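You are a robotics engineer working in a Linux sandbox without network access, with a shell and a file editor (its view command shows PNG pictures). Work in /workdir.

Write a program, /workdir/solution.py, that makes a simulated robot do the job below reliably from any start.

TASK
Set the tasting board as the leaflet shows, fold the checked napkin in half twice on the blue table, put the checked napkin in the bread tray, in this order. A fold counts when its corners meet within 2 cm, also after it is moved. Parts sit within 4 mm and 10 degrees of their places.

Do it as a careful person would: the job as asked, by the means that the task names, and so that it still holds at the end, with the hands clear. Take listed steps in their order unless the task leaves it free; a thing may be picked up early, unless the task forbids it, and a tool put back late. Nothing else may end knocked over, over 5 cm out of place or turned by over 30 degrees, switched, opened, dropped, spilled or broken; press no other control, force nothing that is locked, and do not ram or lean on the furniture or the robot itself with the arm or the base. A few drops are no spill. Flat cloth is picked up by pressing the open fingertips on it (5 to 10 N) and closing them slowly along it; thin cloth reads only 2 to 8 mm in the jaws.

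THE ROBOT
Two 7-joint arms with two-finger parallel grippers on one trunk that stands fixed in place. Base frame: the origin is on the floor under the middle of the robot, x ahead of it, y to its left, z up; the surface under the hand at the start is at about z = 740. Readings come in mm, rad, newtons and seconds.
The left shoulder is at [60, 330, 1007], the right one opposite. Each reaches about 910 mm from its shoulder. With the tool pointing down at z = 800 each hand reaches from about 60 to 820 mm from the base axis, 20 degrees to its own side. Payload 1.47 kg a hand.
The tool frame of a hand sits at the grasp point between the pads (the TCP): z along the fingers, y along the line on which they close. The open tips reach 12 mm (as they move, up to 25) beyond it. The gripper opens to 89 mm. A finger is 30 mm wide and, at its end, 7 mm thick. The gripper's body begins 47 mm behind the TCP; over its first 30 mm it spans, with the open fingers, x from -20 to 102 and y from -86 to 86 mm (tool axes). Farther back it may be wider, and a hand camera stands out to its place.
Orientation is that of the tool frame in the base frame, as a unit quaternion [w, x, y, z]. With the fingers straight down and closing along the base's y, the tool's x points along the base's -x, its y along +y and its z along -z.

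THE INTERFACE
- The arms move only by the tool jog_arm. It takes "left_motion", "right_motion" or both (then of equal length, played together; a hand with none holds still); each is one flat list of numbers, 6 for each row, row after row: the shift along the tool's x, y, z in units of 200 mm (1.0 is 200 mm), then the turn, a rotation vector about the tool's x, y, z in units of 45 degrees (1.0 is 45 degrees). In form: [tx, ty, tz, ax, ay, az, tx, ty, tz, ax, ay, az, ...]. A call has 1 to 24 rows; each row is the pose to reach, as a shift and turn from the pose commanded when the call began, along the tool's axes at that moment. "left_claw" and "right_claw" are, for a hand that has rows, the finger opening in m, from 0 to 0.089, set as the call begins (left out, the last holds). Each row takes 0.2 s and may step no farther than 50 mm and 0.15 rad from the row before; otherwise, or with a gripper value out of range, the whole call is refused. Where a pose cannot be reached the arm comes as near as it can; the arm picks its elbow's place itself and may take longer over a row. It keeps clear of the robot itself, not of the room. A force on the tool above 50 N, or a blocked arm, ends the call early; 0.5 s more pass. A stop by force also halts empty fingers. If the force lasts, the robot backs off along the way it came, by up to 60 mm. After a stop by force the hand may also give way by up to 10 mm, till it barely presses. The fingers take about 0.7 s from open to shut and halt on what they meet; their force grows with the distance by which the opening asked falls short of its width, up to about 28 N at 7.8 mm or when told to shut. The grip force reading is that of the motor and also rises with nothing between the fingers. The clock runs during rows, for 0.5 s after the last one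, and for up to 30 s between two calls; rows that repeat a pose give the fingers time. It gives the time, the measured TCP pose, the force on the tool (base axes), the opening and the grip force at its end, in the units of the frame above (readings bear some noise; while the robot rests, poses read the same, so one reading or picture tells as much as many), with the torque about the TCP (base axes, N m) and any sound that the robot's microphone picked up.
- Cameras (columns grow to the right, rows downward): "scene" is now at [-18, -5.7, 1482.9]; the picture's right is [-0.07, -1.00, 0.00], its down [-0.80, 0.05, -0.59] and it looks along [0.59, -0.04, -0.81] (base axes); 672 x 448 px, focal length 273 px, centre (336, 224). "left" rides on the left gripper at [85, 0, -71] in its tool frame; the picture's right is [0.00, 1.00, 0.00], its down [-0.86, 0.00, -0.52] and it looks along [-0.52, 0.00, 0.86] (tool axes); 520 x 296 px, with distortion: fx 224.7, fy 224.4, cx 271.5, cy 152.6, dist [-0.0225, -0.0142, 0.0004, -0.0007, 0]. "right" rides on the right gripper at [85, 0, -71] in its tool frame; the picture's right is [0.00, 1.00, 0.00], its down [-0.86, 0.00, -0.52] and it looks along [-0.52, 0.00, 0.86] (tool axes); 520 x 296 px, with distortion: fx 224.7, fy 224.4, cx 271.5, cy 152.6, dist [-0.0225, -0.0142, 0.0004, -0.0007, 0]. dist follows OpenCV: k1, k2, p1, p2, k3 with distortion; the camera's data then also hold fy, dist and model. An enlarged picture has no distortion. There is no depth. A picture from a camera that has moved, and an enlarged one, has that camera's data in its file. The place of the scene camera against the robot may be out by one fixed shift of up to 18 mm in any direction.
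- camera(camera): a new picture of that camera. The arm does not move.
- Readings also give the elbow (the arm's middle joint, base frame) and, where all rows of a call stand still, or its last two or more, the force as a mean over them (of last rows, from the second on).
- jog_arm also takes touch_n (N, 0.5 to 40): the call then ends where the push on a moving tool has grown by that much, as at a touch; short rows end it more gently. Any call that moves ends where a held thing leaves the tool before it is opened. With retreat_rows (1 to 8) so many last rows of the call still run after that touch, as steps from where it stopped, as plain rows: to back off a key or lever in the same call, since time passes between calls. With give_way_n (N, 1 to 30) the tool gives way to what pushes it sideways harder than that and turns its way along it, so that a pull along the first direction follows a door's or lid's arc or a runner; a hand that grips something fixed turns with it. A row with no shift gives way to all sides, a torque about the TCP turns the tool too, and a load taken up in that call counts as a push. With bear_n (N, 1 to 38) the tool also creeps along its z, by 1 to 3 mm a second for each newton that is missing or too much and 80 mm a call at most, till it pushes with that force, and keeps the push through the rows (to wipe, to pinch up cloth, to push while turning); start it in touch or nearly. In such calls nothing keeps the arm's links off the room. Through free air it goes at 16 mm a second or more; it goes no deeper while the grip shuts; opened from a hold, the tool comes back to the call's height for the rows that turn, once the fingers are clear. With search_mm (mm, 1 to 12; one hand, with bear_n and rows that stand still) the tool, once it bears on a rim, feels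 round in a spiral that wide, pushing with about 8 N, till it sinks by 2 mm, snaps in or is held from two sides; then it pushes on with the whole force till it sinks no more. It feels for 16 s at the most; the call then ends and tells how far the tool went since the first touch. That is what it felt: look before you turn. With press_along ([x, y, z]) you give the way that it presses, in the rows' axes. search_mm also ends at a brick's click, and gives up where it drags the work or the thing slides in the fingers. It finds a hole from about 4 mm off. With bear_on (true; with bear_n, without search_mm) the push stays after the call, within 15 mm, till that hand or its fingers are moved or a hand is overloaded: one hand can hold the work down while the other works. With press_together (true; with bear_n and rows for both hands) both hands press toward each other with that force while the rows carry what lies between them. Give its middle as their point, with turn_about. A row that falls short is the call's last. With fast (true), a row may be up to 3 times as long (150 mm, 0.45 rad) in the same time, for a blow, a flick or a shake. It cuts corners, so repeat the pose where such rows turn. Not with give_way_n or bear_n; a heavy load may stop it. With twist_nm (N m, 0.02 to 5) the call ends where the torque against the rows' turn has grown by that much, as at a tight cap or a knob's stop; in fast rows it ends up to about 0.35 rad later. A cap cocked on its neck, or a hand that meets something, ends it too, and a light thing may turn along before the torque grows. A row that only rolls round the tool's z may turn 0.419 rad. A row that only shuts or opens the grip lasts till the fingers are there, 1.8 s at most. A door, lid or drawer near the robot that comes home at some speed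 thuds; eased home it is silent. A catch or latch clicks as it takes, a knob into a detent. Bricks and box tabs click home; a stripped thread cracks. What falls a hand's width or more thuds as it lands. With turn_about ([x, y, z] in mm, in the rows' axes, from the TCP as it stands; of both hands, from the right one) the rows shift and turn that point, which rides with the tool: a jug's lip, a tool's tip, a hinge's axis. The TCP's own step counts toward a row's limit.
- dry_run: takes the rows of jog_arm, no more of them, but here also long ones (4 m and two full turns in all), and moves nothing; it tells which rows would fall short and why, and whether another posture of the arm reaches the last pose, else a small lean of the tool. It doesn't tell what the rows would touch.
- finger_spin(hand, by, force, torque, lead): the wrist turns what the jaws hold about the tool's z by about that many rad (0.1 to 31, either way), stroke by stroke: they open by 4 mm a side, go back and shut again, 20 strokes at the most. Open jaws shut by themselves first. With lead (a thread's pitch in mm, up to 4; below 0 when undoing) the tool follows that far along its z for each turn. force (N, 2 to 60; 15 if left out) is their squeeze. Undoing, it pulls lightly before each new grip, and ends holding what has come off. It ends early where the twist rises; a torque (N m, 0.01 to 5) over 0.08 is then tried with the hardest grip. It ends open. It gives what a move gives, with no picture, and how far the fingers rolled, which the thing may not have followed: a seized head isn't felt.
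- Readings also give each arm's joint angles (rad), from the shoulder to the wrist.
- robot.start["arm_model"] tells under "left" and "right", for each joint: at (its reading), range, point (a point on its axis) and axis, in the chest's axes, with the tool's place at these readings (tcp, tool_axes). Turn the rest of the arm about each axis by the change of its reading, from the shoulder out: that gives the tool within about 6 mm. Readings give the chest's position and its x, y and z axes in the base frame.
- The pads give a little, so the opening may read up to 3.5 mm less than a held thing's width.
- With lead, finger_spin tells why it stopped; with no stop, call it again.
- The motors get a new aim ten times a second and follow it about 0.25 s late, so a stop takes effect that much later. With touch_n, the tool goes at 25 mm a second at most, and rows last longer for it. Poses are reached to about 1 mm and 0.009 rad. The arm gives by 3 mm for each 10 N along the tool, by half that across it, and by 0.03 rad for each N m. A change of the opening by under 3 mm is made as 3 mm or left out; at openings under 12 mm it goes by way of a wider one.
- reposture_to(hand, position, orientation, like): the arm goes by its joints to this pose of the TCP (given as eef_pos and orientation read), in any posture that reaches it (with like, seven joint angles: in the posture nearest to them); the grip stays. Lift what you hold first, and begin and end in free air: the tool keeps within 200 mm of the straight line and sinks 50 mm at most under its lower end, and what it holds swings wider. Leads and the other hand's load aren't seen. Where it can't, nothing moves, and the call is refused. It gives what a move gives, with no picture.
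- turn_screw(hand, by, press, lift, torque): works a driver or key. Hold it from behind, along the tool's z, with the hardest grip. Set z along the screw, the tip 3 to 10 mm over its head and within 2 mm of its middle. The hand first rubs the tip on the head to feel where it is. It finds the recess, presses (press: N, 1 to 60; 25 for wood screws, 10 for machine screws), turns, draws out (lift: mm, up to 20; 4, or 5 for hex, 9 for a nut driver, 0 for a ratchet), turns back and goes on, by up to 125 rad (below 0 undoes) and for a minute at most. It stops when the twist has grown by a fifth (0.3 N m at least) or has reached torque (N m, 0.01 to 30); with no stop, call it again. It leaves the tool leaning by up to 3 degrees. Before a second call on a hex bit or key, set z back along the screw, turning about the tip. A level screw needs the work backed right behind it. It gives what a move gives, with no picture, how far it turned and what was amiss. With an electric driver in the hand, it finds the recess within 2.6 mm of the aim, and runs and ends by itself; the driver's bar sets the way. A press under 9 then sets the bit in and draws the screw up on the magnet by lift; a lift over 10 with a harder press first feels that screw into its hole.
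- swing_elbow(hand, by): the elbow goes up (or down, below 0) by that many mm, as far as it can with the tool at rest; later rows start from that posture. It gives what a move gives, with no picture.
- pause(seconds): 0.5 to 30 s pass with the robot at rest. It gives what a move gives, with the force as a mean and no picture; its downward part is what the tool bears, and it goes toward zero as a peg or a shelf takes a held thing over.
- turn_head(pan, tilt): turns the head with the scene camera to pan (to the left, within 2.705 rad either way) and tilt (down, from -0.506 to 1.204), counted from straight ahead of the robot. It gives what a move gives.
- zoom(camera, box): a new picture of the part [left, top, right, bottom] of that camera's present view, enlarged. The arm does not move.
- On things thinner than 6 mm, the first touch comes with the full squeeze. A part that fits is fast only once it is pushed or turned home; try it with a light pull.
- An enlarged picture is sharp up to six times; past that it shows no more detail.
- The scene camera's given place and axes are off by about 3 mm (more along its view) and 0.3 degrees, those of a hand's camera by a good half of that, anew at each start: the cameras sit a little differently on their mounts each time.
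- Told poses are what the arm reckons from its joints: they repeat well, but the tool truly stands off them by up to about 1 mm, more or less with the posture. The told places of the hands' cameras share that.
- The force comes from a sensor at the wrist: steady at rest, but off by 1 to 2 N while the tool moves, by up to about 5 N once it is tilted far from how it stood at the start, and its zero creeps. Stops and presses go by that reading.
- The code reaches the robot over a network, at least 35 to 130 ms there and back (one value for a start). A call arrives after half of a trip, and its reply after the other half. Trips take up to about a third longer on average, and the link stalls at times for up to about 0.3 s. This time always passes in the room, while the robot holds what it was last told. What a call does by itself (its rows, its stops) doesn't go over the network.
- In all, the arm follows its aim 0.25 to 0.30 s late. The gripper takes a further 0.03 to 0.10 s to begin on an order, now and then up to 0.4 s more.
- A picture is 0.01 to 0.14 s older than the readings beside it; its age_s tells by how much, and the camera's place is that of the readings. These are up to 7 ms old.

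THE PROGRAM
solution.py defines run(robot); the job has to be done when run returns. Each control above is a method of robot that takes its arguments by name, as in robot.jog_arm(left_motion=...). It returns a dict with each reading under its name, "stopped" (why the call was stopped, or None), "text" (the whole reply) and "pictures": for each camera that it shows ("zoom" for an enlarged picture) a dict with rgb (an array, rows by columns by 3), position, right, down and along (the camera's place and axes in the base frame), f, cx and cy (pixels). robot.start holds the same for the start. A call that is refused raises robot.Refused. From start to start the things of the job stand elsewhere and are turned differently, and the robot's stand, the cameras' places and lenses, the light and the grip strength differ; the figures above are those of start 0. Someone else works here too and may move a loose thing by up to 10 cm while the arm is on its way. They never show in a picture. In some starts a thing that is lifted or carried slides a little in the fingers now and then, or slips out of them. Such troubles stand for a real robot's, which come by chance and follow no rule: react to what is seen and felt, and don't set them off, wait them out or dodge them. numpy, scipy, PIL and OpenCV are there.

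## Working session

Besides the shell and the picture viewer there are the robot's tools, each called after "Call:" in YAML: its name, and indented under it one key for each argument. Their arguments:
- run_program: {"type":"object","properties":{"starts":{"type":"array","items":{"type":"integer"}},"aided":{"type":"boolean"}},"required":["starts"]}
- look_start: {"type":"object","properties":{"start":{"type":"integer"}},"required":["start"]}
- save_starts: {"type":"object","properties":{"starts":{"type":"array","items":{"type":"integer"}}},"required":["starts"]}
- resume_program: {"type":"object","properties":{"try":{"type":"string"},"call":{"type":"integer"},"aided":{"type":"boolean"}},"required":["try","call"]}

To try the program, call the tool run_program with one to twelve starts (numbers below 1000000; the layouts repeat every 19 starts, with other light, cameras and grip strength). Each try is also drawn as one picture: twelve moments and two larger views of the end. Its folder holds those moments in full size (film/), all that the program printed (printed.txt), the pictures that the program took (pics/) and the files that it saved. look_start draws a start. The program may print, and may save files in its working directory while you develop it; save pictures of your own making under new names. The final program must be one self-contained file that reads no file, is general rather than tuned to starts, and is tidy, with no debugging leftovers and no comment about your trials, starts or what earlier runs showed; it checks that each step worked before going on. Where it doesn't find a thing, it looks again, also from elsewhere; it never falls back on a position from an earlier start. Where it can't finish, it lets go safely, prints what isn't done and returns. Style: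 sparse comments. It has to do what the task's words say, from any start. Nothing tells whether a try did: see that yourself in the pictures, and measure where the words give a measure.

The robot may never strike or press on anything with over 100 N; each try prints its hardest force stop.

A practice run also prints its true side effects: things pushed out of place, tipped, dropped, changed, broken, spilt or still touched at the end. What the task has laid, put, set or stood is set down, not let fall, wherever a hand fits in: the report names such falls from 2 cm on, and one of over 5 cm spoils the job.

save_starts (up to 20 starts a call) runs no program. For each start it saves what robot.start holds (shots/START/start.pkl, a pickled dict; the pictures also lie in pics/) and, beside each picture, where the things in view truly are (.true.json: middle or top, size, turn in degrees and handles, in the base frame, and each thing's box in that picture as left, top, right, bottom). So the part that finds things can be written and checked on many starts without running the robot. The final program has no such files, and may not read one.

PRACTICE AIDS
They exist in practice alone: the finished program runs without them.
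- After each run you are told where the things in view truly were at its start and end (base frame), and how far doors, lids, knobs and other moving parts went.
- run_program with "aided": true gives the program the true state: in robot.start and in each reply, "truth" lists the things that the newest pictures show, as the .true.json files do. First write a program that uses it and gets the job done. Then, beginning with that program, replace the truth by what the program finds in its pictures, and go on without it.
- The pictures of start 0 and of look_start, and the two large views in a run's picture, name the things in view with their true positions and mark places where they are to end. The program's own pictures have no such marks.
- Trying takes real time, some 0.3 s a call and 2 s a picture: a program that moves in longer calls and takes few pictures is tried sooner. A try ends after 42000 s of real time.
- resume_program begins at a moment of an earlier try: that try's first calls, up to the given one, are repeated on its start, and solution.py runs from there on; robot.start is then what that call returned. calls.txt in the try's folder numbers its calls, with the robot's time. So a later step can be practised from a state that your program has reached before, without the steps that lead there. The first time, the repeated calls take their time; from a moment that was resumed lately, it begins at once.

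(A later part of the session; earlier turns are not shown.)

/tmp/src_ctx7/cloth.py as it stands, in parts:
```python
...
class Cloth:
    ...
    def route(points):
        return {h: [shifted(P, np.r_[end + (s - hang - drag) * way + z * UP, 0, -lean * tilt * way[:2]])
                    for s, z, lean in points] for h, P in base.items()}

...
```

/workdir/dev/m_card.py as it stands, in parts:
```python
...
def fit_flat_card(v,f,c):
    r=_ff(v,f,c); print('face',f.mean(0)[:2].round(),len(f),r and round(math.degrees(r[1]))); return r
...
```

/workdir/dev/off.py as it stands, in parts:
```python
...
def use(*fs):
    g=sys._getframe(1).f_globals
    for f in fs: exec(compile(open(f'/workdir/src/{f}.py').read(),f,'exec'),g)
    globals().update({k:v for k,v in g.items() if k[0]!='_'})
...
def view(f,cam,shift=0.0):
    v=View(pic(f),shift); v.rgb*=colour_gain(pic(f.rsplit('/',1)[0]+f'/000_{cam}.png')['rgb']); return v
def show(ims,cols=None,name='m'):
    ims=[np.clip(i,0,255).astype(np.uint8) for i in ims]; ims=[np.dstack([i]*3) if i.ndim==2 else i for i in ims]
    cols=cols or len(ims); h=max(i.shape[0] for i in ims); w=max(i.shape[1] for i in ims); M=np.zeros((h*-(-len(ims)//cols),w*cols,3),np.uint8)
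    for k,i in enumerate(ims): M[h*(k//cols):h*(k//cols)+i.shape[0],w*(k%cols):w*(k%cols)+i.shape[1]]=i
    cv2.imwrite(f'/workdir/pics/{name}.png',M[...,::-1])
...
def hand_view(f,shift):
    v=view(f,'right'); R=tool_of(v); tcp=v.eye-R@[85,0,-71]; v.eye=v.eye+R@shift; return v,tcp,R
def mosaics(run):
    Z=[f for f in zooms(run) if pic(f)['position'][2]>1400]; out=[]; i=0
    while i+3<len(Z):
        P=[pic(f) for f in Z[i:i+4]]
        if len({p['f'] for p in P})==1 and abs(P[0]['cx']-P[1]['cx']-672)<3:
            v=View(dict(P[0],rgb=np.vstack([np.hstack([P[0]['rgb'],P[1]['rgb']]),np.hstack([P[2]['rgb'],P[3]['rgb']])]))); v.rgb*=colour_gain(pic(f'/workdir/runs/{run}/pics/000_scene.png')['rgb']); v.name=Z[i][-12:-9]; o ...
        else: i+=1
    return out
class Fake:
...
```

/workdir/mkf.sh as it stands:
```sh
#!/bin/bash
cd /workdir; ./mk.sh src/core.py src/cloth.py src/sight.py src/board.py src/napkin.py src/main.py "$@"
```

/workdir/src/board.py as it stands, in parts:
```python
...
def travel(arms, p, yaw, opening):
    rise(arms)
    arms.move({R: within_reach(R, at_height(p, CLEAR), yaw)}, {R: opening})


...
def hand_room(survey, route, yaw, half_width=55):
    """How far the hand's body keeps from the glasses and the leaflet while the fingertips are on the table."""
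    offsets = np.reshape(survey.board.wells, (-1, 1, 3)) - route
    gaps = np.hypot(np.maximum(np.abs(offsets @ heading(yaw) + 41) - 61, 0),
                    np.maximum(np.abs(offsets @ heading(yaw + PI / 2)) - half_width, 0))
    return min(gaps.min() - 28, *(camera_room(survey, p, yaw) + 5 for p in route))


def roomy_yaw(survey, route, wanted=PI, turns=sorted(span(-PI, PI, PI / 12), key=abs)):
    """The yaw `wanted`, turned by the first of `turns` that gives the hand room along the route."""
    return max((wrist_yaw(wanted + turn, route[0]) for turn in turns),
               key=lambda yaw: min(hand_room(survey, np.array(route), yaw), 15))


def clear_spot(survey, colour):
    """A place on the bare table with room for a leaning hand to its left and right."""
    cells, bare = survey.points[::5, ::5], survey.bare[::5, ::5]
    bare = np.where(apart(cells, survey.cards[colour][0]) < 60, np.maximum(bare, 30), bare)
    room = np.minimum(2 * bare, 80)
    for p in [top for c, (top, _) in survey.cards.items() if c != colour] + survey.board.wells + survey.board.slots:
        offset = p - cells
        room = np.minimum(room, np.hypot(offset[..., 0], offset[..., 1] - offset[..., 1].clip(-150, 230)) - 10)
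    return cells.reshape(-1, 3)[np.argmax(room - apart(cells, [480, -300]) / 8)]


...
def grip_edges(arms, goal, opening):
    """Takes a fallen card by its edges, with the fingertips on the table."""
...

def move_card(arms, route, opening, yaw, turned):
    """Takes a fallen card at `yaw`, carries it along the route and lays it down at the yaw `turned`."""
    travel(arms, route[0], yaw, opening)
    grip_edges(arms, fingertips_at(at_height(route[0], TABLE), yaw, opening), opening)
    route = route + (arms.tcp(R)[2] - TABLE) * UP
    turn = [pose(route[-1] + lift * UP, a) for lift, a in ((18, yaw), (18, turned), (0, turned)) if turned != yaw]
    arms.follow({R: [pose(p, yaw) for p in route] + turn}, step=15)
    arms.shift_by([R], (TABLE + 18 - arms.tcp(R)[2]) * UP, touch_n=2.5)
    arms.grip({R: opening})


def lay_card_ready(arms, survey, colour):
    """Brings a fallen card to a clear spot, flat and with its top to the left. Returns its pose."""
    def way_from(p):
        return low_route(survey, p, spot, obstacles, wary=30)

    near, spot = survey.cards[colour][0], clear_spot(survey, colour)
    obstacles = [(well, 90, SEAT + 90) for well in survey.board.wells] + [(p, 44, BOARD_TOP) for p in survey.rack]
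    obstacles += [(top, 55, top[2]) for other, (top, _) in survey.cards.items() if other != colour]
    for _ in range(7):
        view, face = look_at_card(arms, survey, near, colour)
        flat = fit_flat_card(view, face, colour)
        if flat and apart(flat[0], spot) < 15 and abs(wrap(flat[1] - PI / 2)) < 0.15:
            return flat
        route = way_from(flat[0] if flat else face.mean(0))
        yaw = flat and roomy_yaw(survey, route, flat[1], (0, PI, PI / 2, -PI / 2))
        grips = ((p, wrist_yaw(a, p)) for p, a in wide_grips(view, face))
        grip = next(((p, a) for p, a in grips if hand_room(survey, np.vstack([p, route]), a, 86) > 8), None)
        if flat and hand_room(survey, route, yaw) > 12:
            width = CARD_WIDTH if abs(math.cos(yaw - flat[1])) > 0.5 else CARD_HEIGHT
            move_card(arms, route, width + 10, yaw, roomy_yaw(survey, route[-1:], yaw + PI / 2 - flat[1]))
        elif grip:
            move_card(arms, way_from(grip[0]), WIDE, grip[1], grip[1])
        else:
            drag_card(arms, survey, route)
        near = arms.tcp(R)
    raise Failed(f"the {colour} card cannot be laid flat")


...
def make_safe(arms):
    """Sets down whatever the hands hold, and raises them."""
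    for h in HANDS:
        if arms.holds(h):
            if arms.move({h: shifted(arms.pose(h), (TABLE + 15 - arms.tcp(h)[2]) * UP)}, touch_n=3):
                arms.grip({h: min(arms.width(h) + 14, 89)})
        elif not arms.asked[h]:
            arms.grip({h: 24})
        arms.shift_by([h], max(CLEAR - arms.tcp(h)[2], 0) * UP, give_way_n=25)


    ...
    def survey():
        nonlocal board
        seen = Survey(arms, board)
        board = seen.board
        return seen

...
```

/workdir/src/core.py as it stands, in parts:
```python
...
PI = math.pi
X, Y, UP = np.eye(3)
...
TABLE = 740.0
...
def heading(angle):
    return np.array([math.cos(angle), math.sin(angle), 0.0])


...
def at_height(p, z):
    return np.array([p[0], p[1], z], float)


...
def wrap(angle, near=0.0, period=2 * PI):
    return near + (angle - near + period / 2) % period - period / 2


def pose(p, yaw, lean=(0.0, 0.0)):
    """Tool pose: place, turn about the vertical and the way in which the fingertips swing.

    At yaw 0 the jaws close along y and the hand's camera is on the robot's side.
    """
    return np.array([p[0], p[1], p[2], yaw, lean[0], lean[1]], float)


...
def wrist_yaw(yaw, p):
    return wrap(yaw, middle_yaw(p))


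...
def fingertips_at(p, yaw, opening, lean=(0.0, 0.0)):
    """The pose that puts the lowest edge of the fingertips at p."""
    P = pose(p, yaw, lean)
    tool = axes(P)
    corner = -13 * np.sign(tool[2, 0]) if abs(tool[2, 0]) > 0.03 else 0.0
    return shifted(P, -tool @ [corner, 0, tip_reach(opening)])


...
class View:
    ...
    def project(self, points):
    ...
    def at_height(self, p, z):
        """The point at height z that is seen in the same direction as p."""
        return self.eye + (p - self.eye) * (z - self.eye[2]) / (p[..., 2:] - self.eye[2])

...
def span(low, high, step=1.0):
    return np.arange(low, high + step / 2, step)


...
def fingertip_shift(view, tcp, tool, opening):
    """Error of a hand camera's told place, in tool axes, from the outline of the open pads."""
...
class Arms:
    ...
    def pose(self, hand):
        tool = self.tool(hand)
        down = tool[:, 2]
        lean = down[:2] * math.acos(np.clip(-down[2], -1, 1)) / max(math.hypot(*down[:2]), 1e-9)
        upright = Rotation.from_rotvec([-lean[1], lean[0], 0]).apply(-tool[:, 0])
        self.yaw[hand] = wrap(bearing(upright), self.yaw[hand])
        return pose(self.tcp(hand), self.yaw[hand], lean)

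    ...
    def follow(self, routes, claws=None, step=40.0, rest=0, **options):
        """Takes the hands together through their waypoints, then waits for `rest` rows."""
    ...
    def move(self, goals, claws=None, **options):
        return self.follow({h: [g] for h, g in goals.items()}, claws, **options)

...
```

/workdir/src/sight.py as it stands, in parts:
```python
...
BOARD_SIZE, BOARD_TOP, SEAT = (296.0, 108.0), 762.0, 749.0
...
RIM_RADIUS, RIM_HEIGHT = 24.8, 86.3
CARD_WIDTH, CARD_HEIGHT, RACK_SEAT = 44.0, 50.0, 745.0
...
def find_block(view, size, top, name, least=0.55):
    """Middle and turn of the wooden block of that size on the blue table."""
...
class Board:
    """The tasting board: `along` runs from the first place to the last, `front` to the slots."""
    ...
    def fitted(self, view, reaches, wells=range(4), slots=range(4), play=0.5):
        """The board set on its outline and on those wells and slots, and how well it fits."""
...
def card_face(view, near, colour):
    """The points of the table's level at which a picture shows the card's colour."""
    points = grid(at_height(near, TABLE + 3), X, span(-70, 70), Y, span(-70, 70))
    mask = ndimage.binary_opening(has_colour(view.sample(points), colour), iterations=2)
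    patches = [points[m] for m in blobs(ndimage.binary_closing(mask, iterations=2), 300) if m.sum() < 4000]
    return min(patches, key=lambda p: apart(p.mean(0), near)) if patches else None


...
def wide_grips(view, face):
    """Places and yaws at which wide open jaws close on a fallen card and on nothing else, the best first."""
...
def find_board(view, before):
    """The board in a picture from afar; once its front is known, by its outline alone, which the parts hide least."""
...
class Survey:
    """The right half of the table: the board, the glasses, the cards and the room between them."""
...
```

```bash
cd /workdir; L=runs/121_start126/log.txt; grep -n "STOP" $L | grep -v "changed by" | cut -d: -f2- | cut -c1-200; n=$(grep "passed its" $L | head -1 | cut -d' ' -f1); sed -n "$((n-14)),$((n+5))p" $L | cut -c1-160; echo; grep "zoom look<look_at_card\|touch_down.*STOP\|drag_card.*STOP\|grip<grip_edges" $L | cut -c1-130 | head -50
```

```text
161 jog_ar carry_along<place_card<set_board | r [462.5, -452.3, 813.9] F[-0.2, -0.3, 0.3] w0.0 STOP stopped in row 22 (right hand): the held thing left the tool; the comm
354 jog_ar move_card<lay_card_ready<pick_card<place_card | r [484.7, -360.1, 767.4] F[0.0, -0.8, 3.1] w36.0 STOP stopped in row 1 (right hand): the force on the tool passed its limit 
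340 jog_ar grip<move_card<lay_card_ready<pick_card | r [479.8, -359.8, 763.3] F[-0.1, -0.3, 0.3] w60.1
341 jog_ar rise<travel<look_at_card<lay_card_ready | r [478.9, -360.0, 914.9] F[-0.6, -0.3, 0.4] w60.1
342 jog_ar travel<look_at_card<lay_card_ready<pick_card | r [480.1, -359.6, 914.7] F[0.1, -0.4, 0.2] w54.1
343 jog_ar look_at_card<lay_card_ready<pick_card<place_card | r [479.7, -319.6, 880.3] F[-0.3, -0.5, 0.2] w54.1
344 zoom look<look_at_card<lay_card_ready<pick_card
345 jog_ar rise<travel<move_card<lay_card_ready | r [479.4, -319.7, 914.7] F[0.0, -0.5, 0.0] w54.1
346 jog_ar travel<move_card<lay_card_ready<pick_card | r [480.6, -360.2, 915.0] F[0.0, 0.0, 0.3] w60.1
347 jog_ar grip_edges<move_card<lay_card_ready<pick_card | r [481.0, -359.9, 810.8] F[0.0, -0.4, 0.6] w60.1
348 jog_ar touch_down<grip_edges<move_card<lay_card_ready | r [480.7, -359.5, 772.7] F[0.0, -0.3, 0.1] w60.1
349 jog_ar touch_down<grip_edges<move_card<lay_card_ready | r [480.6, -359.4, 761.1] F[-0.4, -0.5, 1.4] w60.1 STOP stopped in row 1 (right hand): the force on t
350 jog_ar grip_edges<move_card<lay_card_ready<pick_card | r [480.5, -359.4, 761.2] F[-0.3, -0.3, 1.0] w60.1
351 jog_ar grip_edges<move_card<lay_card_ready<pick_card | r [480.7, -359.4, 762.1] F[0.1, -0.1, 0.2] w60.1
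352 jog_ar grip<grip_edges<move_card<lay_card_ready | r [480.9, -359.5, 762.9] F[1.3, -0.2, 2.3] w50.2
353 jog_ar move_card<lay_card_ready<pick_card<place_card | r [479.6, -360.3, 775.7] F[-0.1, -0.6, 0.1] w50.2
354 jog_ar move_card<lay_card_ready<pick_card<place_card | r [484.7, -360.1, 767.4] F[0.0, -0.8, 3.1] w36.0 STOP stopped in row 1 (right hand): the force on the
355 jog_ar grip<move_card<lay_card_ready<pick_card | r [484.1, -360.2, 766.6] F[-0.5, -0.2, 0.1] w60.1
356 jog_ar rise<travel<look_at_card<lay_card_ready | r [483.2, -360.3, 915.4] F[-0.2, -0.2, 0.3] w60.1
357 jog_ar travel<look_at_card<lay_card_ready<pick_card | r [484.1, -360.2, 914.7] F[-0.3, -0.3, 0.4] w54.5
358 jog_ar travel<look_at_card<lay_card_ready<pick_card | r [484.2, -360.9, 914.4] F[-0.1, -0.2, 0.2] w54.5
359 jog_ar look_at_card<lay_card_ready<pick_card<place_card | r [484.8, -400.0, 880.6] F[-0.2, -0.1, 0.4] w54.1

183 zoom look<look_at_card<lay_card_ready<pick_card
187 zoom look<look_at_card<lay_card_ready<pick_card
192 jog_ar touch_down<grip_edges<move_card<lay_card_ready | r [454.1, -423.4, 760.9] F[-0.1, -0.5, 0.9] w60.1 STOP stopped in row 
195 jog_ar grip<grip_edges<move_card<lay_card_ready | r [454.5, -423.5, 763.0] F[-0.8, -0.4, 4.7] w50.2
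202 zoom look<look_at_card<lay_card_ready<pick_card
207 jog_ar touch_down<grip_edges<move_card<lay_card_ready | r [481.5, -300.3, 760.9] F[0.2, -0.4, 1.1] w60.1 STOP stopped in row 1
210 jog_ar grip<grip_edges<move_card<lay_card_ready | r [481.6, -300.2, 763.1] F[-0.6, -0.4, 3.5] w50.2
217 zoom look<look_at_card<lay_card_ready<pick_card
222 jog_ar touch_down<grip_edges<move_card<lay_card_ready | r [482.0, -300.6, 761.1] F[-0.2, -0.4, 1.3] w60.1 STOP stopped in row 
225 jog_ar grip<grip_edges<move_card<lay_card_ready | r [481.9, -300.7, 763.0] F[-1.0, -0.6, 4.3] w50.2
232 zoom look<look_at_card<lay_card_ready<pick_card
237 jog_ar touch_down<grip_edges<move_card<lay_card_ready | r [480.7, -299.9, 761.4] F[-0.1, -0.4, 1.4] w60.1 STOP stopped in row 
240 jog_ar grip<grip_edges<move_card<lay_card_ready | r [480.8, -300.0, 762.9] F[-1.4, -0.5, 4.5] w50.2
247 zoom look<look_at_card<lay_card_ready<pick_card
252 jog_ar touch_down<grip_edges<move_card<lay_card_ready | r [481.0, -299.9, 761.1] F[0.4, -0.5, 1.1] w60.1 STOP stopped in row 1
255 jog_ar grip<grip_edges<move_card<lay_card_ready | r [480.8, -299.6, 763.0] F[-0.5, -0.5, 3.0] w50.2
262 zoom look<look_at_card<lay_card_ready<pick_card
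267 jog_ar touch_down<grip_edges<move_card<lay_card_ready | r [481.7, -299.4, 761.2] F[-0.1, -0.2, 1.2] w60.1 STOP stopped in row 
270 jog_ar grip<grip_edges<move_card<lay_card_ready | r [481.5, -299.8, 763.0] F[-0.9, -0.4, 4.7] w50.2
277 zoom look<look_at_card<lay_card_ready<pick_card
282 jog_ar touch_down<grip_edges<move_card<lay_card_ready | r [480.5, -299.9, 761.1] F[0.0, -0.2, 0.4] w60.1 STOP stopped in row 1
285 jog_ar grip<grip_edges<move_card<lay_card_ready | r [481.1, -299.6, 763.0] F[-0.9, -0.2, 4.7] w50.2
310 zoom look<look_at_card<lay_card_ready<pick_card
314 zoom look<look_at_card<lay_card_ready<pick_card
319 jog_ar touch_down<grip_edges<move_card<lay_card_ready | r [480.4, -300.7, 761.3] F[-0.5, -0.4, 1.7] w60.1 STOP stopped in row 
322 jog_ar grip<grip_edges<move_card<lay_card_ready | r [480.5, -300.7, 762.7] F[-1.5, -0.5, 4.1] w50.2
329 zoom look<look_at_card<lay_card_ready<pick_card
334 jog_ar touch_down<grip_edges<move_card<lay_card_ready | r [480.7, -359.6, 761.0] F[0.2, -0.4, 1.0] w60.1 STOP stopped in row 1
337 jog_ar grip<grip_edges<move_card<lay_card_ready | r [481.0, -359.5, 763.2] F[-0.3, -0.2, 3.7] w50.2
344 zoom look<look_at_card<lay_card_ready<pick_card
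349 jog_ar touch_down<grip_edges<move_card<lay_card_ready | r [480.6, -359.4, 761.1] F[-0.4, -0.5, 1.4] w60.1 STOP stopped in row 
352 jog_ar grip<grip_edges<move_card<lay_card_ready | r [480.9, -359.5, 762.9] F[1.3, -0.2, 2.3] w50.2
360 zoom look<look_at_card<lay_card_ready<pick_card
366 jog_ar touch_down<grip_edges<move_card<lay_card_ready | r [482.5, -358.5, 762.1] F[1.3, -0.3, 2.6] w54.5 STOP stopped in row 1
369 jog_ar grip<grip_edges<move_card<lay_card_ready | r [481.7, -358.6, 764.5] F[-2.9, -0.3, 9.4] w36.0
391 zoom look<look_at_card<lay_card_ready<pick_card
395 zoom look<look_at_card<lay_card_ready<pick_card
400 jog_ar touch_down<grip_edges<move_card<lay_card_ready | r [408.8, -345.4, 761.4] F[-0.7, -0.5, 2.1] w59.7 STOP stopped in row 
403 jog_ar grip<grip_edges<move_card<lay_card_ready | r [409.5, -344.8, 762.8] F[-0.6, -0.1, 4.6] w50.2
410 zoom look<look_at_card<lay_card_ready<pick_card
415 jog_ar touch_down<grip_edges<move_card<lay_card_ready | r [480.7, -302.2, 761.1] F[0.0, -0.3, 1.2] w60.1 STOP stopped in row 1
418 jog_ar grip<grip_edges<move_card<lay_card_ready | r [480.4, -302.1, 762.9] F[-0.9, 0.0, 3.0] w50.2
425 zoom look<look_at_card<lay_card_ready<pick_card
430 jog_ar touch_down<grip_edges<move_card<lay_card_ready | r [480.9, -299.9, 761.1] F[-0.1, 0.0, 1.1] w60.1 STOP stopped in row 1
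433 jog_ar grip<grip_edges<move_card<lay_card_ready | r [481.1, -299.9, 762.9] F[-0.9, -0.5, 4.6] w50.2
440 zoom look<look_at_card<lay_card_ready<pick_card
445 jog_ar touch_down<grip_edges<move_card<lay_card_ready | r [480.3, -300.7, 761.1] F[0.2, -0.3, 1.1] w60.1 STOP stopped in row 1
448 jog_ar grip<grip_edges<move_card<lay_card_ready | r [480.7, -300.7, 763.0] F[0.7, -0.3, 2.9] w50.2
455 zoom look<look_at_card<lay_card_ready<pick_card
460 jog_ar touch_down<grip_edges<move_card<lay_card_ready | r [480.6, -300.2, 761.1] F[-0.5, -0.5, 1.8] w60.1 STOP stopped in row 
```

```bash
cd /workdir && cat >> dev/off.py <<'E'
    def find(s,f,h,y,v=None): return f(v or s.v)
def call_pics(run):
    """call number -> picture file"""
    out={}; Z=iter(sorted(f for f in glob.glob(f'/workdir/runs/{run}/pics/*.png') if '/000_' not in f))
    for l in open(f'/workdir/runs/{run}/log.txt'):
        w=l.split()
        if w[1] in('zoom','camera'): out[int(w[0])]=(next(Z),w[2])
    return out
E
cat > /tmp/t.py <<'E'
import sys; sys.path.insert(0,'/workdir/dev')
from off import *
use('core','cloth','sight','board')
run='121_start126'; C=call_pics(run); M=mosaics(run); print([m.name for m in M], C[183][0][-12:])
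b=Board(np.array([602,-334,762.]),math.radians(88))
s=Survey(Fake(M[6]),b); print(s.cards['white'], clear_spot(s,'white'))
ims=[]
for n in (187,202,217,232,247,344,360):
    v=view(C[n][0],'right'); face=card_face(v,np.array([470,-360 if n not in range(200,300) else -300,740.]),'white'); fl=fit_flat_card(v,face,'white')
    print(n,fl and (fl[0].round(),round(math.degrees(fl[1])))); ims.append(cv2.resize(v.rgb,None,fx=.5,fy=.5))
r=np.array([[480,-300,754.]])
print([(d,round(hand_room(s,r,wrist_yaw(math.radians(d),r[0])))) for d in range(0,360,15)])
show(ims,4)
E
python3 /tmp/t.py; sed -n '202,217p' runs/121_start126/log.txt | cut -c1-120
```

```text
['008', '019', '061', '104', '136', '170', '198', '336', '421', '554'] 216_zoom.png
(array([ 422.34664106, -411.48937249,  795.        ]), -2.6070813080305393) [ 480. -300.  740.]
187 None
202 (array([ 479., -300.,  743.]), 360)
217 (array([ 479., -300.,  743.]), 360)
232 (array([ 479., -299.,  743.]), 360)
247 (array([ 479., -299.,  743.]), 360)
344 (array([ 479., -360.,  743.]), 360)
360 (array([ 483., -359.,  743.]), 356)
[(0, -7), (15, -33), (30, -9), (45, 17), (60, 17), (75, 18), (90, 16), (105, -7), (120, -13), (135, -14), (150, -28), (165, -28), (180, -27), (195, -28), (210, -27), (225, -8), (240, -19), (255, 2), (270, 20), (285, 16), (300, 20), (315, 20), (330, 20), (345, 19)]
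202 zoom look<look_at_card<lay_card_ready<pick_card
203 jog_ar rise<travel<move_card<lay_card_ready | r [478.6, -259.3, 914.7] F[-0.1, -0.3, 0.0] w54.1
204 jog_ar travel<move_card<lay_card_ready<pick_card | r [481.2, -300.7, 914.7] F[0.0, -0.5, 0.2] w60.1
205 jog_ar grip_edges<move_card<lay_card_ready<pick_card | r [481.4, -300.5, 812.2] F[0.2, -0.2, 0.3] w60.1
206 jog_ar touch_down<grip_edges<move_card<lay_card_ready | r [479.9, -300.5, 772.0] F[-0.1, -0.3, -0.1] w60.1
207 jog_ar touch_down<grip_edges<move_card<lay_card_ready | r [481.5, -300.3, 760.9] F[0.2, -0.4, 1.1] w60.1 STOP stoppe
208 jog_ar grip_edges<move_card<lay_card_ready<pick_card | r [481.6, -300.3, 760.9] F[-0.2, -0.8, 2.6] w60.1
209 jog_ar grip_edges<move_card<lay_card_ready<pick_card | r [481.5, -300.2, 760.9] F[0.2, -0.3, 0.7] w60.1
210 jog_ar grip<grip_edges<move_card<lay_card_ready | r [481.6, -300.2, 763.1] F[-0.6, -0.4, 3.5] w50.2
211 jog_ar move_card<lay_card_ready<pick_card<place_card | r [479.8, -300.3, 775.6] F[0.0, -0.1, 0.1] w50.2
212 jog_ar move_card<lay_card_ready<pick_card<place_card | r [480.1, -300.4, 763.1] F[-0.2, -0.2, 0.6] w50.2 STOP stoppe
213 jog_ar grip<move_card<lay_card_ready<pick_card | r [480.1, -300.4, 763.1] F[0.0, -0.3, 0.6] w60.1
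214 jog_ar rise<travel<look_at_card<lay_card_ready | r [479.5, -300.2, 914.4] F[0.1, -0.1, 0.2] w60.1
215 jog_ar travel<look_at_card<lay_card_ready<pick_card | r [480.7, -299.9, 915.6] F[-0.3, -0.4, 0.0] w54.1
216 jog_ar look_at_card<lay_card_ready<pick_card<place_card | r [479.6, -260.1, 879.7] F[0.2, -0.2, 0.4] w54.1
217 zoom look<look_at_card<lay_card_ready<pick_card
```

View /workdir/pics/m.png

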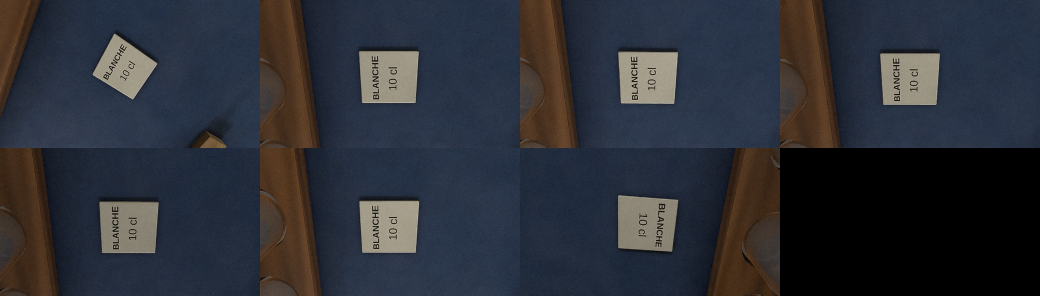

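```bash
cd /workdir && python3 - <<'E'
b=open('src/board.py').read()
i=b.index('def move_card'); j=b.index('def lay_card_ready')
b=b[:i]+'''def move_card(arms, route, opening, yaw, turned):
    """Takes a fallen card at `yaw`, carries it along the route and lays it down at the yaw `turned`."""
    travel(arms, route[0], yaw, opening)
    grip_edges(arms, fingertips_at(at_height(route[0], TABLE), yaw, opening), opening)
    end = at_height(route[-1], arms.tcp(R)[2])
    turn = [pose(end + 32 * UP, a) for a in (yaw, turned) if turned != yaw]
    arms.follow({R: [pose(p + (end[2] - TABLE) * UP, yaw) for p in route] + turn}, step=15)
    arms.move({R: pose(end + UP, turned)}, step=5)
    arms.grip({R: opening})


def card_turn(survey, route, angle):
    """The yaws at which to take a flat card and to lay it down, so that its top points most to the left; or None."""
    def roomy(yaws, points):
        return [yaw for yaw in wrist_yaw(yaws, points[-1]) if hand_room(survey, points, yaw) > 12]

    takes, lays = roomy(angle + PI / 2 * np.arange(4), route), roomy(PI / 36 * np.arange(72), route[-1:])
    return min(itertools.product(takes, lays), default=None,
               key=lambda yaws: abs(wrap(angle + yaws[1] - yaws[0] - PI / 2)) + 0.01 * abs(yaws[1] - yaws[0]))


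'''+b[j:]
old=b[b.index("        yaw = flat and roomy_yaw("):b.index("        elif grip:")]
b=b.replace(old,'''        yaws = flat and card_turn(survey, route, flat[1])
        grips = ((p, wrist_yaw(a, p)) for p, a in wide_grips(view, face))
        grip = next(((p, a) for p, a in grips if hand_room(survey, np.vstack([p, route]), a, 86) > 8), None)
        if yaws:
            width = CARD_WIDTH if abs(math.cos(yaws[0] - flat[1])) > 0.5 else CARD_HEIGHT
            move_card(arms, route, width + 10, *yaws)
''')
old=b[b.index("def roomy_yaw"):b.index("def clear_spot")]
b=b.replace(old,'''def roomy_yaw(survey, route):
    yaws = wrist_yaw(PI + np.array(sorted(span(-PI, PI, PI / 12), key=abs)), route[0])
    return max(yaws, key=lambda yaw: min(hand_room(survey, np.array(route), yaw), 15))


''')
old=b[b.index("    for p in [top for c, (top, _) in survey.cards.items() if c != colour]"):b.index("    return cells.reshape(-1, 3)[np.argmax(room")]
b=b.replace(old,'''    cards = [top for c, (top, _) in survey.cards.items() if c != colour] + survey.board.slots
    for p, radius in [(card, 2) for card in cards] + [(well, RIM_RADIUS) for well in survey.board.wells]:
        offset = p - cells
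        room = np.minimum(room, np.hypot(offset[..., 0], offset[..., 1] - offset[..., 1].clip(-150, 230)) - radius)
''')
b=b.replace("(TABLE + 15 - arms.tcp(h)[2]) * UP)}, touch_n=3)","(TABLE + 15 - arms.tcp(h)[2]) * UP)}, touch_n=3, step=3)")
open('src/board.py','w').write(b)
E
cat > /tmp/t.py <<'E'
import sys; sys.path.insert(0,'/workdir/dev')
from off import *
use('core','cloth','sight','board')
ims=[]
for s in range(125,137):
    run=f'121_start{s}'; C=call_pics(run)
    v,tcp,T=hand_view(C[1][0],np.zeros(3))
    sh,share=fingertip_shift(v,tcp,T,88.8)
    M=mosaics(run); b=find_board(M[0],None)
    f=[f for f,w in C.values() if 'calibrate<' in w and f.endswith('right.png')][0]
    v2,tcp2,_=hand_view(f,sh); c,n=b.fitted(v2,(25,12,5,2))
    print(s,sh.round(1),round(share,2),b.centre[:2].round(),round(math.degrees(b.angle)),c.centre[:2].round(1),round(math.degrees(c.angle),1),n)
    if s in(125,127,128): ims+=[v.rgb,v2.rgb]
show(ims,2)
E
python3 /tmp/t.py
```

```text
125 [-1.8 -0.9  3.6] 0.74 [ 665. -417.] 273 [ 674.4 -410. ] 271.5 25
126 [-1.2 -2.2  1.3] 0.47 [ 597. -345.] 88 [ 601.  -334.7] 87.7 198
127 [-0.  -2.3  2.5] 0.69 [ 730. -373.] 90 [ 718.6 -357.9] 90.3 155
128 [2.4 1.5 0.8] 0.52 [ 657. -223.] 281 [ 656.8 -220.4] 280.3 124
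129 [-2.6 -1.7  3.6] 0.64 [ 644. -248.] 264 [ 659.4 -246.3] 264.1 169
130 [-1.5 -0.1  1.4] 0.91 [ 584. -322.] 271 [ 586.6 -336.2] 271.8 191
131 [-1.3 -1.1  2.1] 0.62 [ 707. -335.] 71 [ 693.7 -337. ] 70.9 178
132 [ 0.5 -1.3 -0.6] 0.81 [ 646. -331.] 275 [ 623.9 -311.4] 275.2 109
133 [-1.5 -0.1  1.5] 0.79 [ 643. -414.] 284 [ 651.2 -416.3] 283.6 157
134 [ 2.9 -0.2 -0.2] 0.36 [ 583. -246.] 271 [ 578.9 -243.2] 271.5 154
135 [-0.   0.6 -2.3] 0.81 [ 648. -465.] 277 [ 656.8 -468.5] 276.6 160
136 [ 0.9  0.2 -1.6] 0.79 [ 579. -373.] 84 [ 557.7 -364. ] 84.1 195
```

View /workdir/pics/m.png

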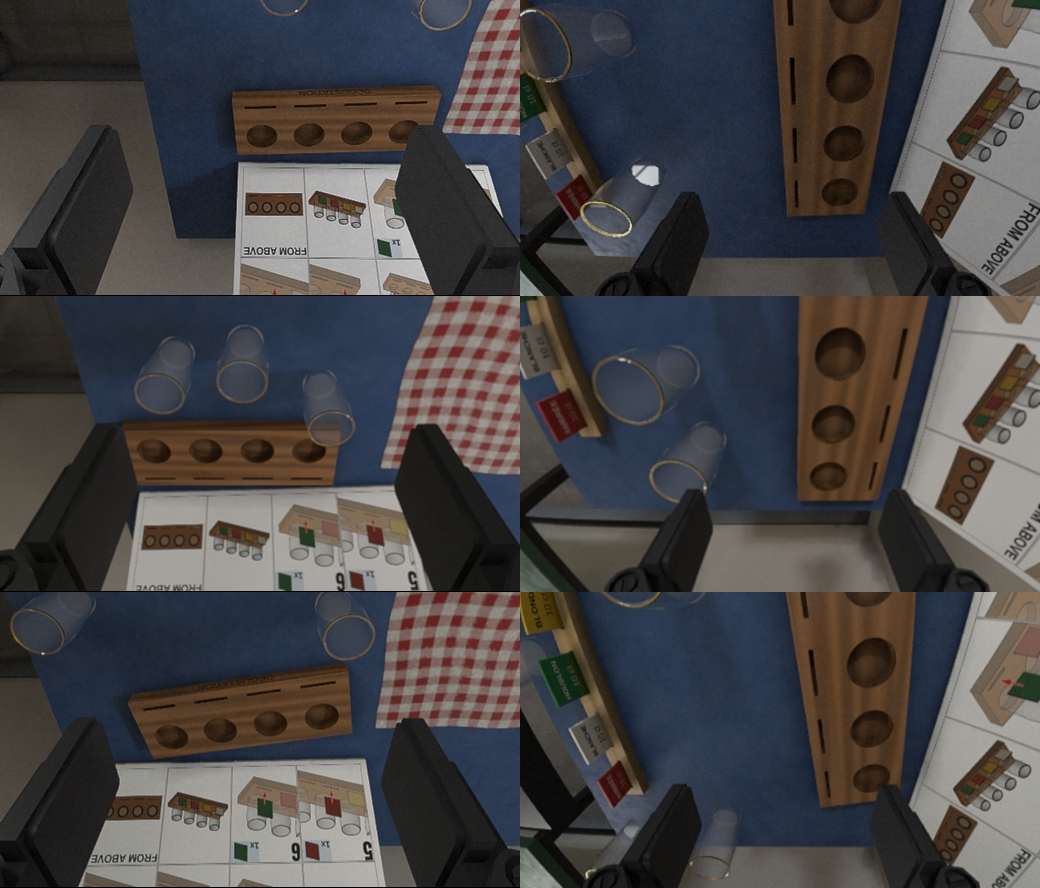

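```bash
cd /workdir && L=runs/121_start127/log.txt; sed -n '18,36p' $L | cut -c1-140; grep "press_down<seat" $L | grep -v "STOP\|settle" | sed 's/jog_ar.*|//' | head -16; echo; L=runs/121_start128/log.txt;  grep "press_down<seat" $L | grep -v "STOP\|settle" | sed 's/jog_ar.*|//' | head -34 | paste - -
```

```text
18 zoom look<__init__<survey<set_board
19 zoom look<__init__<survey<set_board
20 jog_ar rise<travel<pick_glass<place_glass | r [259.6, -600.0, 960.3] F[-0.1, -0.1, 0.0] w88.8
21 jog_ar travel<pick_glass<place_glass<set_board | r [603.5, -240.0, 916.3] F[0.0, -0.4, 0.0] w72.0
22 jog_ar pick_glass<place_glass<set_board | r [602.9, -241.7, 876.8] F[-0.2, -0.2, 0.1] w72.0
23 zoom look<pick_glass<place_glass<set_board
24 jog_ar pick_glass<place_glass<set_board | r [600.9, -242.0, 856.2] F[0.2, -0.1, 0.1] w72.0
25 jog_ar pick_glass<place_glass<set_board | r [600.9, -241.2, 821.3] F[0.0, 0.0, -0.4] w72.0
26 jog_ar grip<pick_glass<place_glass<set_board | r [600.8, -241.7, 820.9] F[0.2, 0.0, 0.2] w52.7
27 camera look<place_glass<set_board
28 jog_ar carry_along<place_glass<set_board | r [604.1, -241.9, 835.0] F[0.0, 0.0, -1.2] w52.7
29 jog_ar place_glass<set_board | r [604.1, -242.0, 835.2] F[0.2, -0.1, -1.1] w52.7
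30 camera look<place_glass<set_board
31 jog_ar carry_along<place_glass<set_board | r [704.1, -272.3, 856.5] F[0.2, -0.1, -1.1] w52.7
32 jog_ar place_glass<set_board | r [704.4, -272.3, 856.9] F[0.3, -0.3, -1.3] w52.7
33 camera look<place_glass<set_board
34 jog_ar settle<press_down<seat_glass<place_glass | r [702.2, -272.7, 846.8] F[0.4, -0.2, -1.2] w52.7
35 jog_ar settle<press_down<seat_glass<place_glass | r [703.7, -271.6, 846.9] F[0.3, -0.1, -1.3] w52.7
36 jog_ar settle<press_down<seat_glass<place_glass | r [702.8, -273.0, 846.7] F[0.1, -0.2, -1.1] w52.7
39  r [703.0, -272.2, 843.1] F[-0.1, -0.4, 3.2] w52.7
46  r [704.0, -274.2, 843.0] F[-1.3, -0.2, 3.3] w52.7
53  r [706.5, -277.1, 843.1] F[-1.3, -0.4, 3.1] w52.7
60  r [703.5, -278.5, 843.3] F[-0.7, -0.6, 3.2] w52.7
65  r [705.7, -281.4, 843.2] F[-1.4, -0.1, 3.2] w52.7
72  r [702.3, -281.4, 843.2] F[-0.6, -0.8, 3.3] w52.7
79  r [703.9, -283.6, 843.3] F[-0.4, 0.1, 2.7] w52.7
110  r [702.7, -278.2, 842.3] F[-0.7, -0.7, 3.3] w52.7
117  r [704.4, -281.5, 842.5] F[-0.6, -0.4, 3.1] w52.7
124  r [702.8, -282.8, 842.5] F[-1.5, 0.2, 3.2] w52.7
128  r [700.0, -284.4, 842.7] F[-1.1, -0.3, 3.1] w52.7
135  r [697.7, -284.7, 842.5] F[-1.3, -0.6, 4.9] w52.7
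142  r [695.1, -286.0, 842.6] F[-0.5, -0.4, 3.2] w52.7
149  r [697.5, -287.2, 842.5] F[-0.7, -0.4, 3.1] w52.7
180  r [703.0, -275.0, 843.1] F[-0.9, -0.1, 3.1] w52.7
187  r [705.2, -272.8, 843.2] F[-0.5, -0.5, 4.6] w52.7

38  r [650.0, -111.6, 843.3] F[-0.7, -0.8, 3.0] w51.2	45  r [648.1, -112.6, 843.7] F[-0.9, -0.1, 3.5] w51.2
52  r [650.0, -111.7, 843.5] F[-0.4, -0.5, 3.2] w51.2	59  r [652.7, -112.9, 831.1] F[-1.2, -0.8, 3.4] w51.2
105  r [688.4, -320.4, 843.6] F[-0.8, -0.3, 3.0] w52.0	110  r [690.8, -320.8, 843.3] F[-0.4, -0.2, 2.9] w52.0
117  r [692.4, -322.2, 830.5] F[-1.4, 0.0, 3.2] w52.0	164  r [663.3, -181.8, 847.4] F[-1.2, -0.2, 2.9] w52.5
171  r [660.1, -186.8, 847.5] F[-0.5, -0.2, 3.2] w52.5	178  r [663.6, -190.2, 847.4] F[-0.8, 0.2, 3.3] w52.5
185  r [664.4, -189.7, 847.5] F[-0.6, -0.2, 3.5] w52.5	192  r [668.4, -189.0, 847.8] F[-1.2, 0.2, 3.3] w52.5
199  r [664.2, -192.2, 847.8] F[-0.4, 1.3, 2.1] w52.0	206  r [669.4, -187.6, 847.8] F[-1.6, -0.1, 3.4] w52.0
240  r [663.1, -181.0, 851.3] F[-0.8, 0.1, 2.8] w52.0	247  r [663.8, -184.5, 846.4] F[-1.8, 0.5, 4.1] w52.0
254  r [664.1, -186.3, 846.5] F[-1.9, 0.4, 3.6] w52.0	261  r [662.2, -185.3, 846.0] F[-1.6, 0.1, 3.8] w52.0
268  r [660.2, -182.6, 846.1] F[0.0, 0.0, 2.8] w52.0	275  r [663.2, -182.9, 845.8] F[-0.2, 0.1, 2.6] w52.0
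282  r [665.3, -182.9, 845.5] F[-1.0, 0.4, 2.8] w52.0	316  r [665.3, -178.2, 846.7] F[-1.0, -0.2, 3.7] w50.7
323  r [659.3, -179.3, 846.6] F[-0.9, -0.2, 3.5] w50.7	330  r [659.7, -182.8, 836.2] F[-0.1, -0.3, 3.0] w50.7
337  r [660.8, -181.2, 835.9] F[-0.9, -0.2, 2.9] w50.7	342  r [659.5, -179.8, 836.0] F[-1.2, -0.8, 2.9] w50.7
349  r [658.7, -180.4, 836.0] F[-0.3, -0.6, 3.2] w50.7	356  r [658.3, -182.1, 835.8] F[0.8, -0.1, 2.8] w50.7
390  r [651.1, -182.6, 844.0] F[-0.3, -0.6, 2.6] w51.5	397  r [652.6, -180.5, 844.1] F[0.8, -0.8, 3.9] w51.5
404  r [655.1, -181.0, 843.6] F[-0.1, -1.2, 2.8] w51.5	411  r [657.0, -182.8, 843.2] F[1.4, -1.1, 2.2] w51.5
418  r [658.2, -184.1, 843.2] F[-1.0, -0.8, 2.8] w51.5	425  r [656.0, -184.4, 831.1] F[-0.3, -0.9, 3.3] w51.5
```

```bash
cd /workdir && cat >> dev/off.py <<'E'
def draw_board(v,b,col=(0,255,0),im=None,sc=1):
    im=np.ascontiguousarray(np.clip(cv2.resize(v.rgb,None,fx=sc,fy=sc),0,255).astype(np.uint8)) if im is None else im
    P=[w+23.5*heading(a) for w in b.wells for a in span(0,6.2,.3)]+[s+u*b.along for s in b.slots for u in(-23,0,23)]
    P+=[b.centre+u*b.along+s*54*b.front for u in span(-148,148,18.5) for s in(-1,1)]+[b.centre+s*148*b.along+u*b.front for u in span(-54,54,12) for s in(-1,1)]
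    for p in v.project(np.array(P)): cv2.circle(im,tuple(int(x) for x in np.clip(p*sc,-99,9999)),1,col,-1)
    return im
E
cat > /tmp/t.py <<'E'
import sys; sys.path.insert(0,'/workdir/dev')
from off import *
use('core','cloth','sight','board')
ims=[]
for s,tr,calls in((127,(720,-357,90.3),(33,)),(128,(657,-221,-79.8),(33,99,158))):
    run=f'121_start{s}'; C=call_pics(run); T0=Board(np.array([*tr[:2],762.]),math.radians(tr[2]))
    v,tcp,T=hand_view(C[1][0],np.zeros(3)); sh,share=fingertip_shift(v,tcp,T,88.8)
    M=mosaics(run); b=find_board(M[0],None); b2=find_board(M[1],b); print(b.centre,b2.centre,find_block(M[1],BOARD_SIZE,BOARD_TOP,''))
    if s==127:
        im=draw_board(M[1],b); draw_board(M[1],b2,(255,0,255),im); c=M[1].project(b.centre).astype(int); ims.append(im[c[1]-148:c[1]+148,c[0]-260:c[0]+260])
    for n in calls:
        n=max(k for k in C if k<=n+2)
        v2,tcp2,_=hand_view(C[n][0],sh); c,k=T0.fitted(v2,(8,3,2)); print(s,n,tcp2.round(1),c.centre.round(1),round(math.degrees(c.angle),1),k); ims.append(draw_board(v2,T0))
show(ims,2)
E
python3 /tmp/t.py
```

```text
[ 730.03024367 -372.73359648  762.        ] [ 730.92289002 -373.17681659  762.        ] (array([ 732., -374.,  762.]), np.float64(1.6057029118347832))
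127 33 [ 703.9 -273.3  855.9] [ 718.3 -358.1  762. ] 90.3 107
[ 657.09517056 -222.92607379  762.        ] [ 658.052992   -223.32959564  762.        ] (array([ 660., -226.,  762.]), np.float64(1.7453292519943295))
128 32 [ 654.1 -113.3  856.7] [ 655.6 -220.4  762. ] -79.7 107
128 99 [ 693.3 -320.8  856.5] [ 654.3 -216.5  762. ] -79.3 118
128 158 [ 664.3 -177.1  856.3] [ 654.8 -215.4  762. ] -79.0 130
```

View /workdir/pics/m.png

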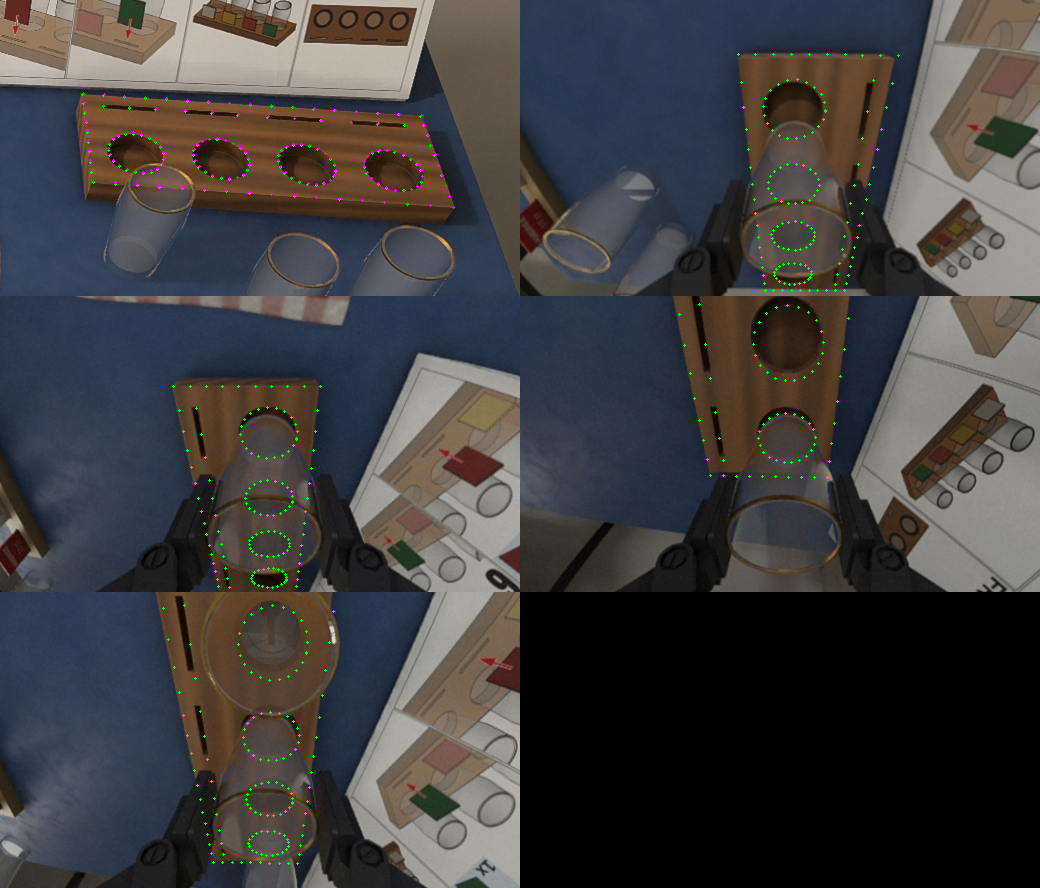

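```bash
cd /workdir && cat > /tmp/t.py <<'E'
import sys; sys.path.insert(0,'/workdir/dev')
from off import *
use('core','cloth','sight','board')
ims=[]
def crop(v,tcp,T): v.rgb=v.rgb[:int(v.project(tcp+T@[15,0,25])[1])]; return v
for s,tr,calls in((127,(720,-357,90.3),((30,33,range(4)),)),(128,(657,-221,-79.8),((29,32,range(4)),(96,99,[1,2,3]),(155,158,[1,2])))):
    run=f'121_start{s}'; C=call_pics(run); T0=Board(np.array([*tr[:2],762.]),math.radians(tr[2]))
    v,tcp,T=hand_view(C[1][0],np.zeros(3)); sh,share=fingertip_shift(v,tcp,T,88.8)
    for a,b,E in calls:
        B=T0
        for n in (a,b):
            v2=crop(*hand_view(C[n][0],sh)); B,k=B.fitted(v2,(8,3,2),E); print(s,n,B.centre.round(1),round(math.degrees(B.angle),1),k); ims.append(draw_board(v2,B))
show(ims,2)
E
python3 /tmp/t.py; sed -n '150,164p' runs/121_start128/log.txt | cut -c1-130
```

```text
127 30 [ 716.9 -358.7  762. ] 90.1 52
127 33 [ 719.2 -358.1  762. ] 90.8 85
128 29 [ 657.8 -220.7  762. ] -79.2 39
128 32 [ 655.6 -220.5  762. ] -79.8 66
128 96 [ 655.3 -216.5  762. ] -79.0 119
128 99 [ 654.3 -216.4  762. ] -79.3 116
128 155 [ 656.2 -215.5  762. ] -78.8 73
128 158 [ 655.  -215.7  762. ] -78.9 112
150 jog_ar grip<pick_glass<place_glass<set_board | r [308.7, -173.4, 828.5] F[0.5, 0.0, 0.5] w52.0
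151 camera look<place_glass<set_board
152 jog_ar carry_along<place_glass<set_board | r [370.0, -42.9, 857.8] F[-0.1, -0.1, -1.0] w52.0
153 jog_ar carry_along<place_glass<set_board | r [529.8, -171.1, 834.6] F[0.6, -0.2, -1.4] w52.0
154 jog_ar place_glass<set_board | r [529.4, -170.9, 834.5] F[0.6, -0.3, -1.5] w52.0
155 camera look<place_glass<set_board
156 jog_ar carry_along<place_glass<set_board | r [664.2, -176.1, 856.6] F[0.1, 0.2, -1.2] w52.0
157 jog_ar place_glass<set_board | r [664.1, -176.1, 857.4] F[0.4, 0.1, -1.2] w52.0
158 camera look<place_glass<set_board
159 jog_ar settle<press_down<seat_glass<place_glass | r [663.7, -181.4, 850.7] F[0.2, 1.3, 3.4] w52.0
160 jog_ar settle<press_down<seat_glass<place_glass | r [663.6, -181.6, 850.8] F[-0.5, 2.2, 8.4] w52.0
161 jog_ar settle<press_down<seat_glass<place_glass | r [663.3, -182.9, 850.9] F[0.1, 3.7, 12.7] w52.0
162 jog_ar settle<press_down<seat_glass<place_glass | r [663.2, -182.8, 850.6] F[-0.5, 4.8, 16.9] w52.0
163 jog_ar press_down<seat_glass<place_glass<set_board | r [663.0, -182.0, 849.8] F[0.2, 0.0, -0.8] w52.5 STOP stopped in row 3 (r
164 jog_ar press_down<seat_glass<place_glass<set_board | r [663.3, -181.8, 847.4] F[-1.2, -0.2, 2.9] w52.5
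```

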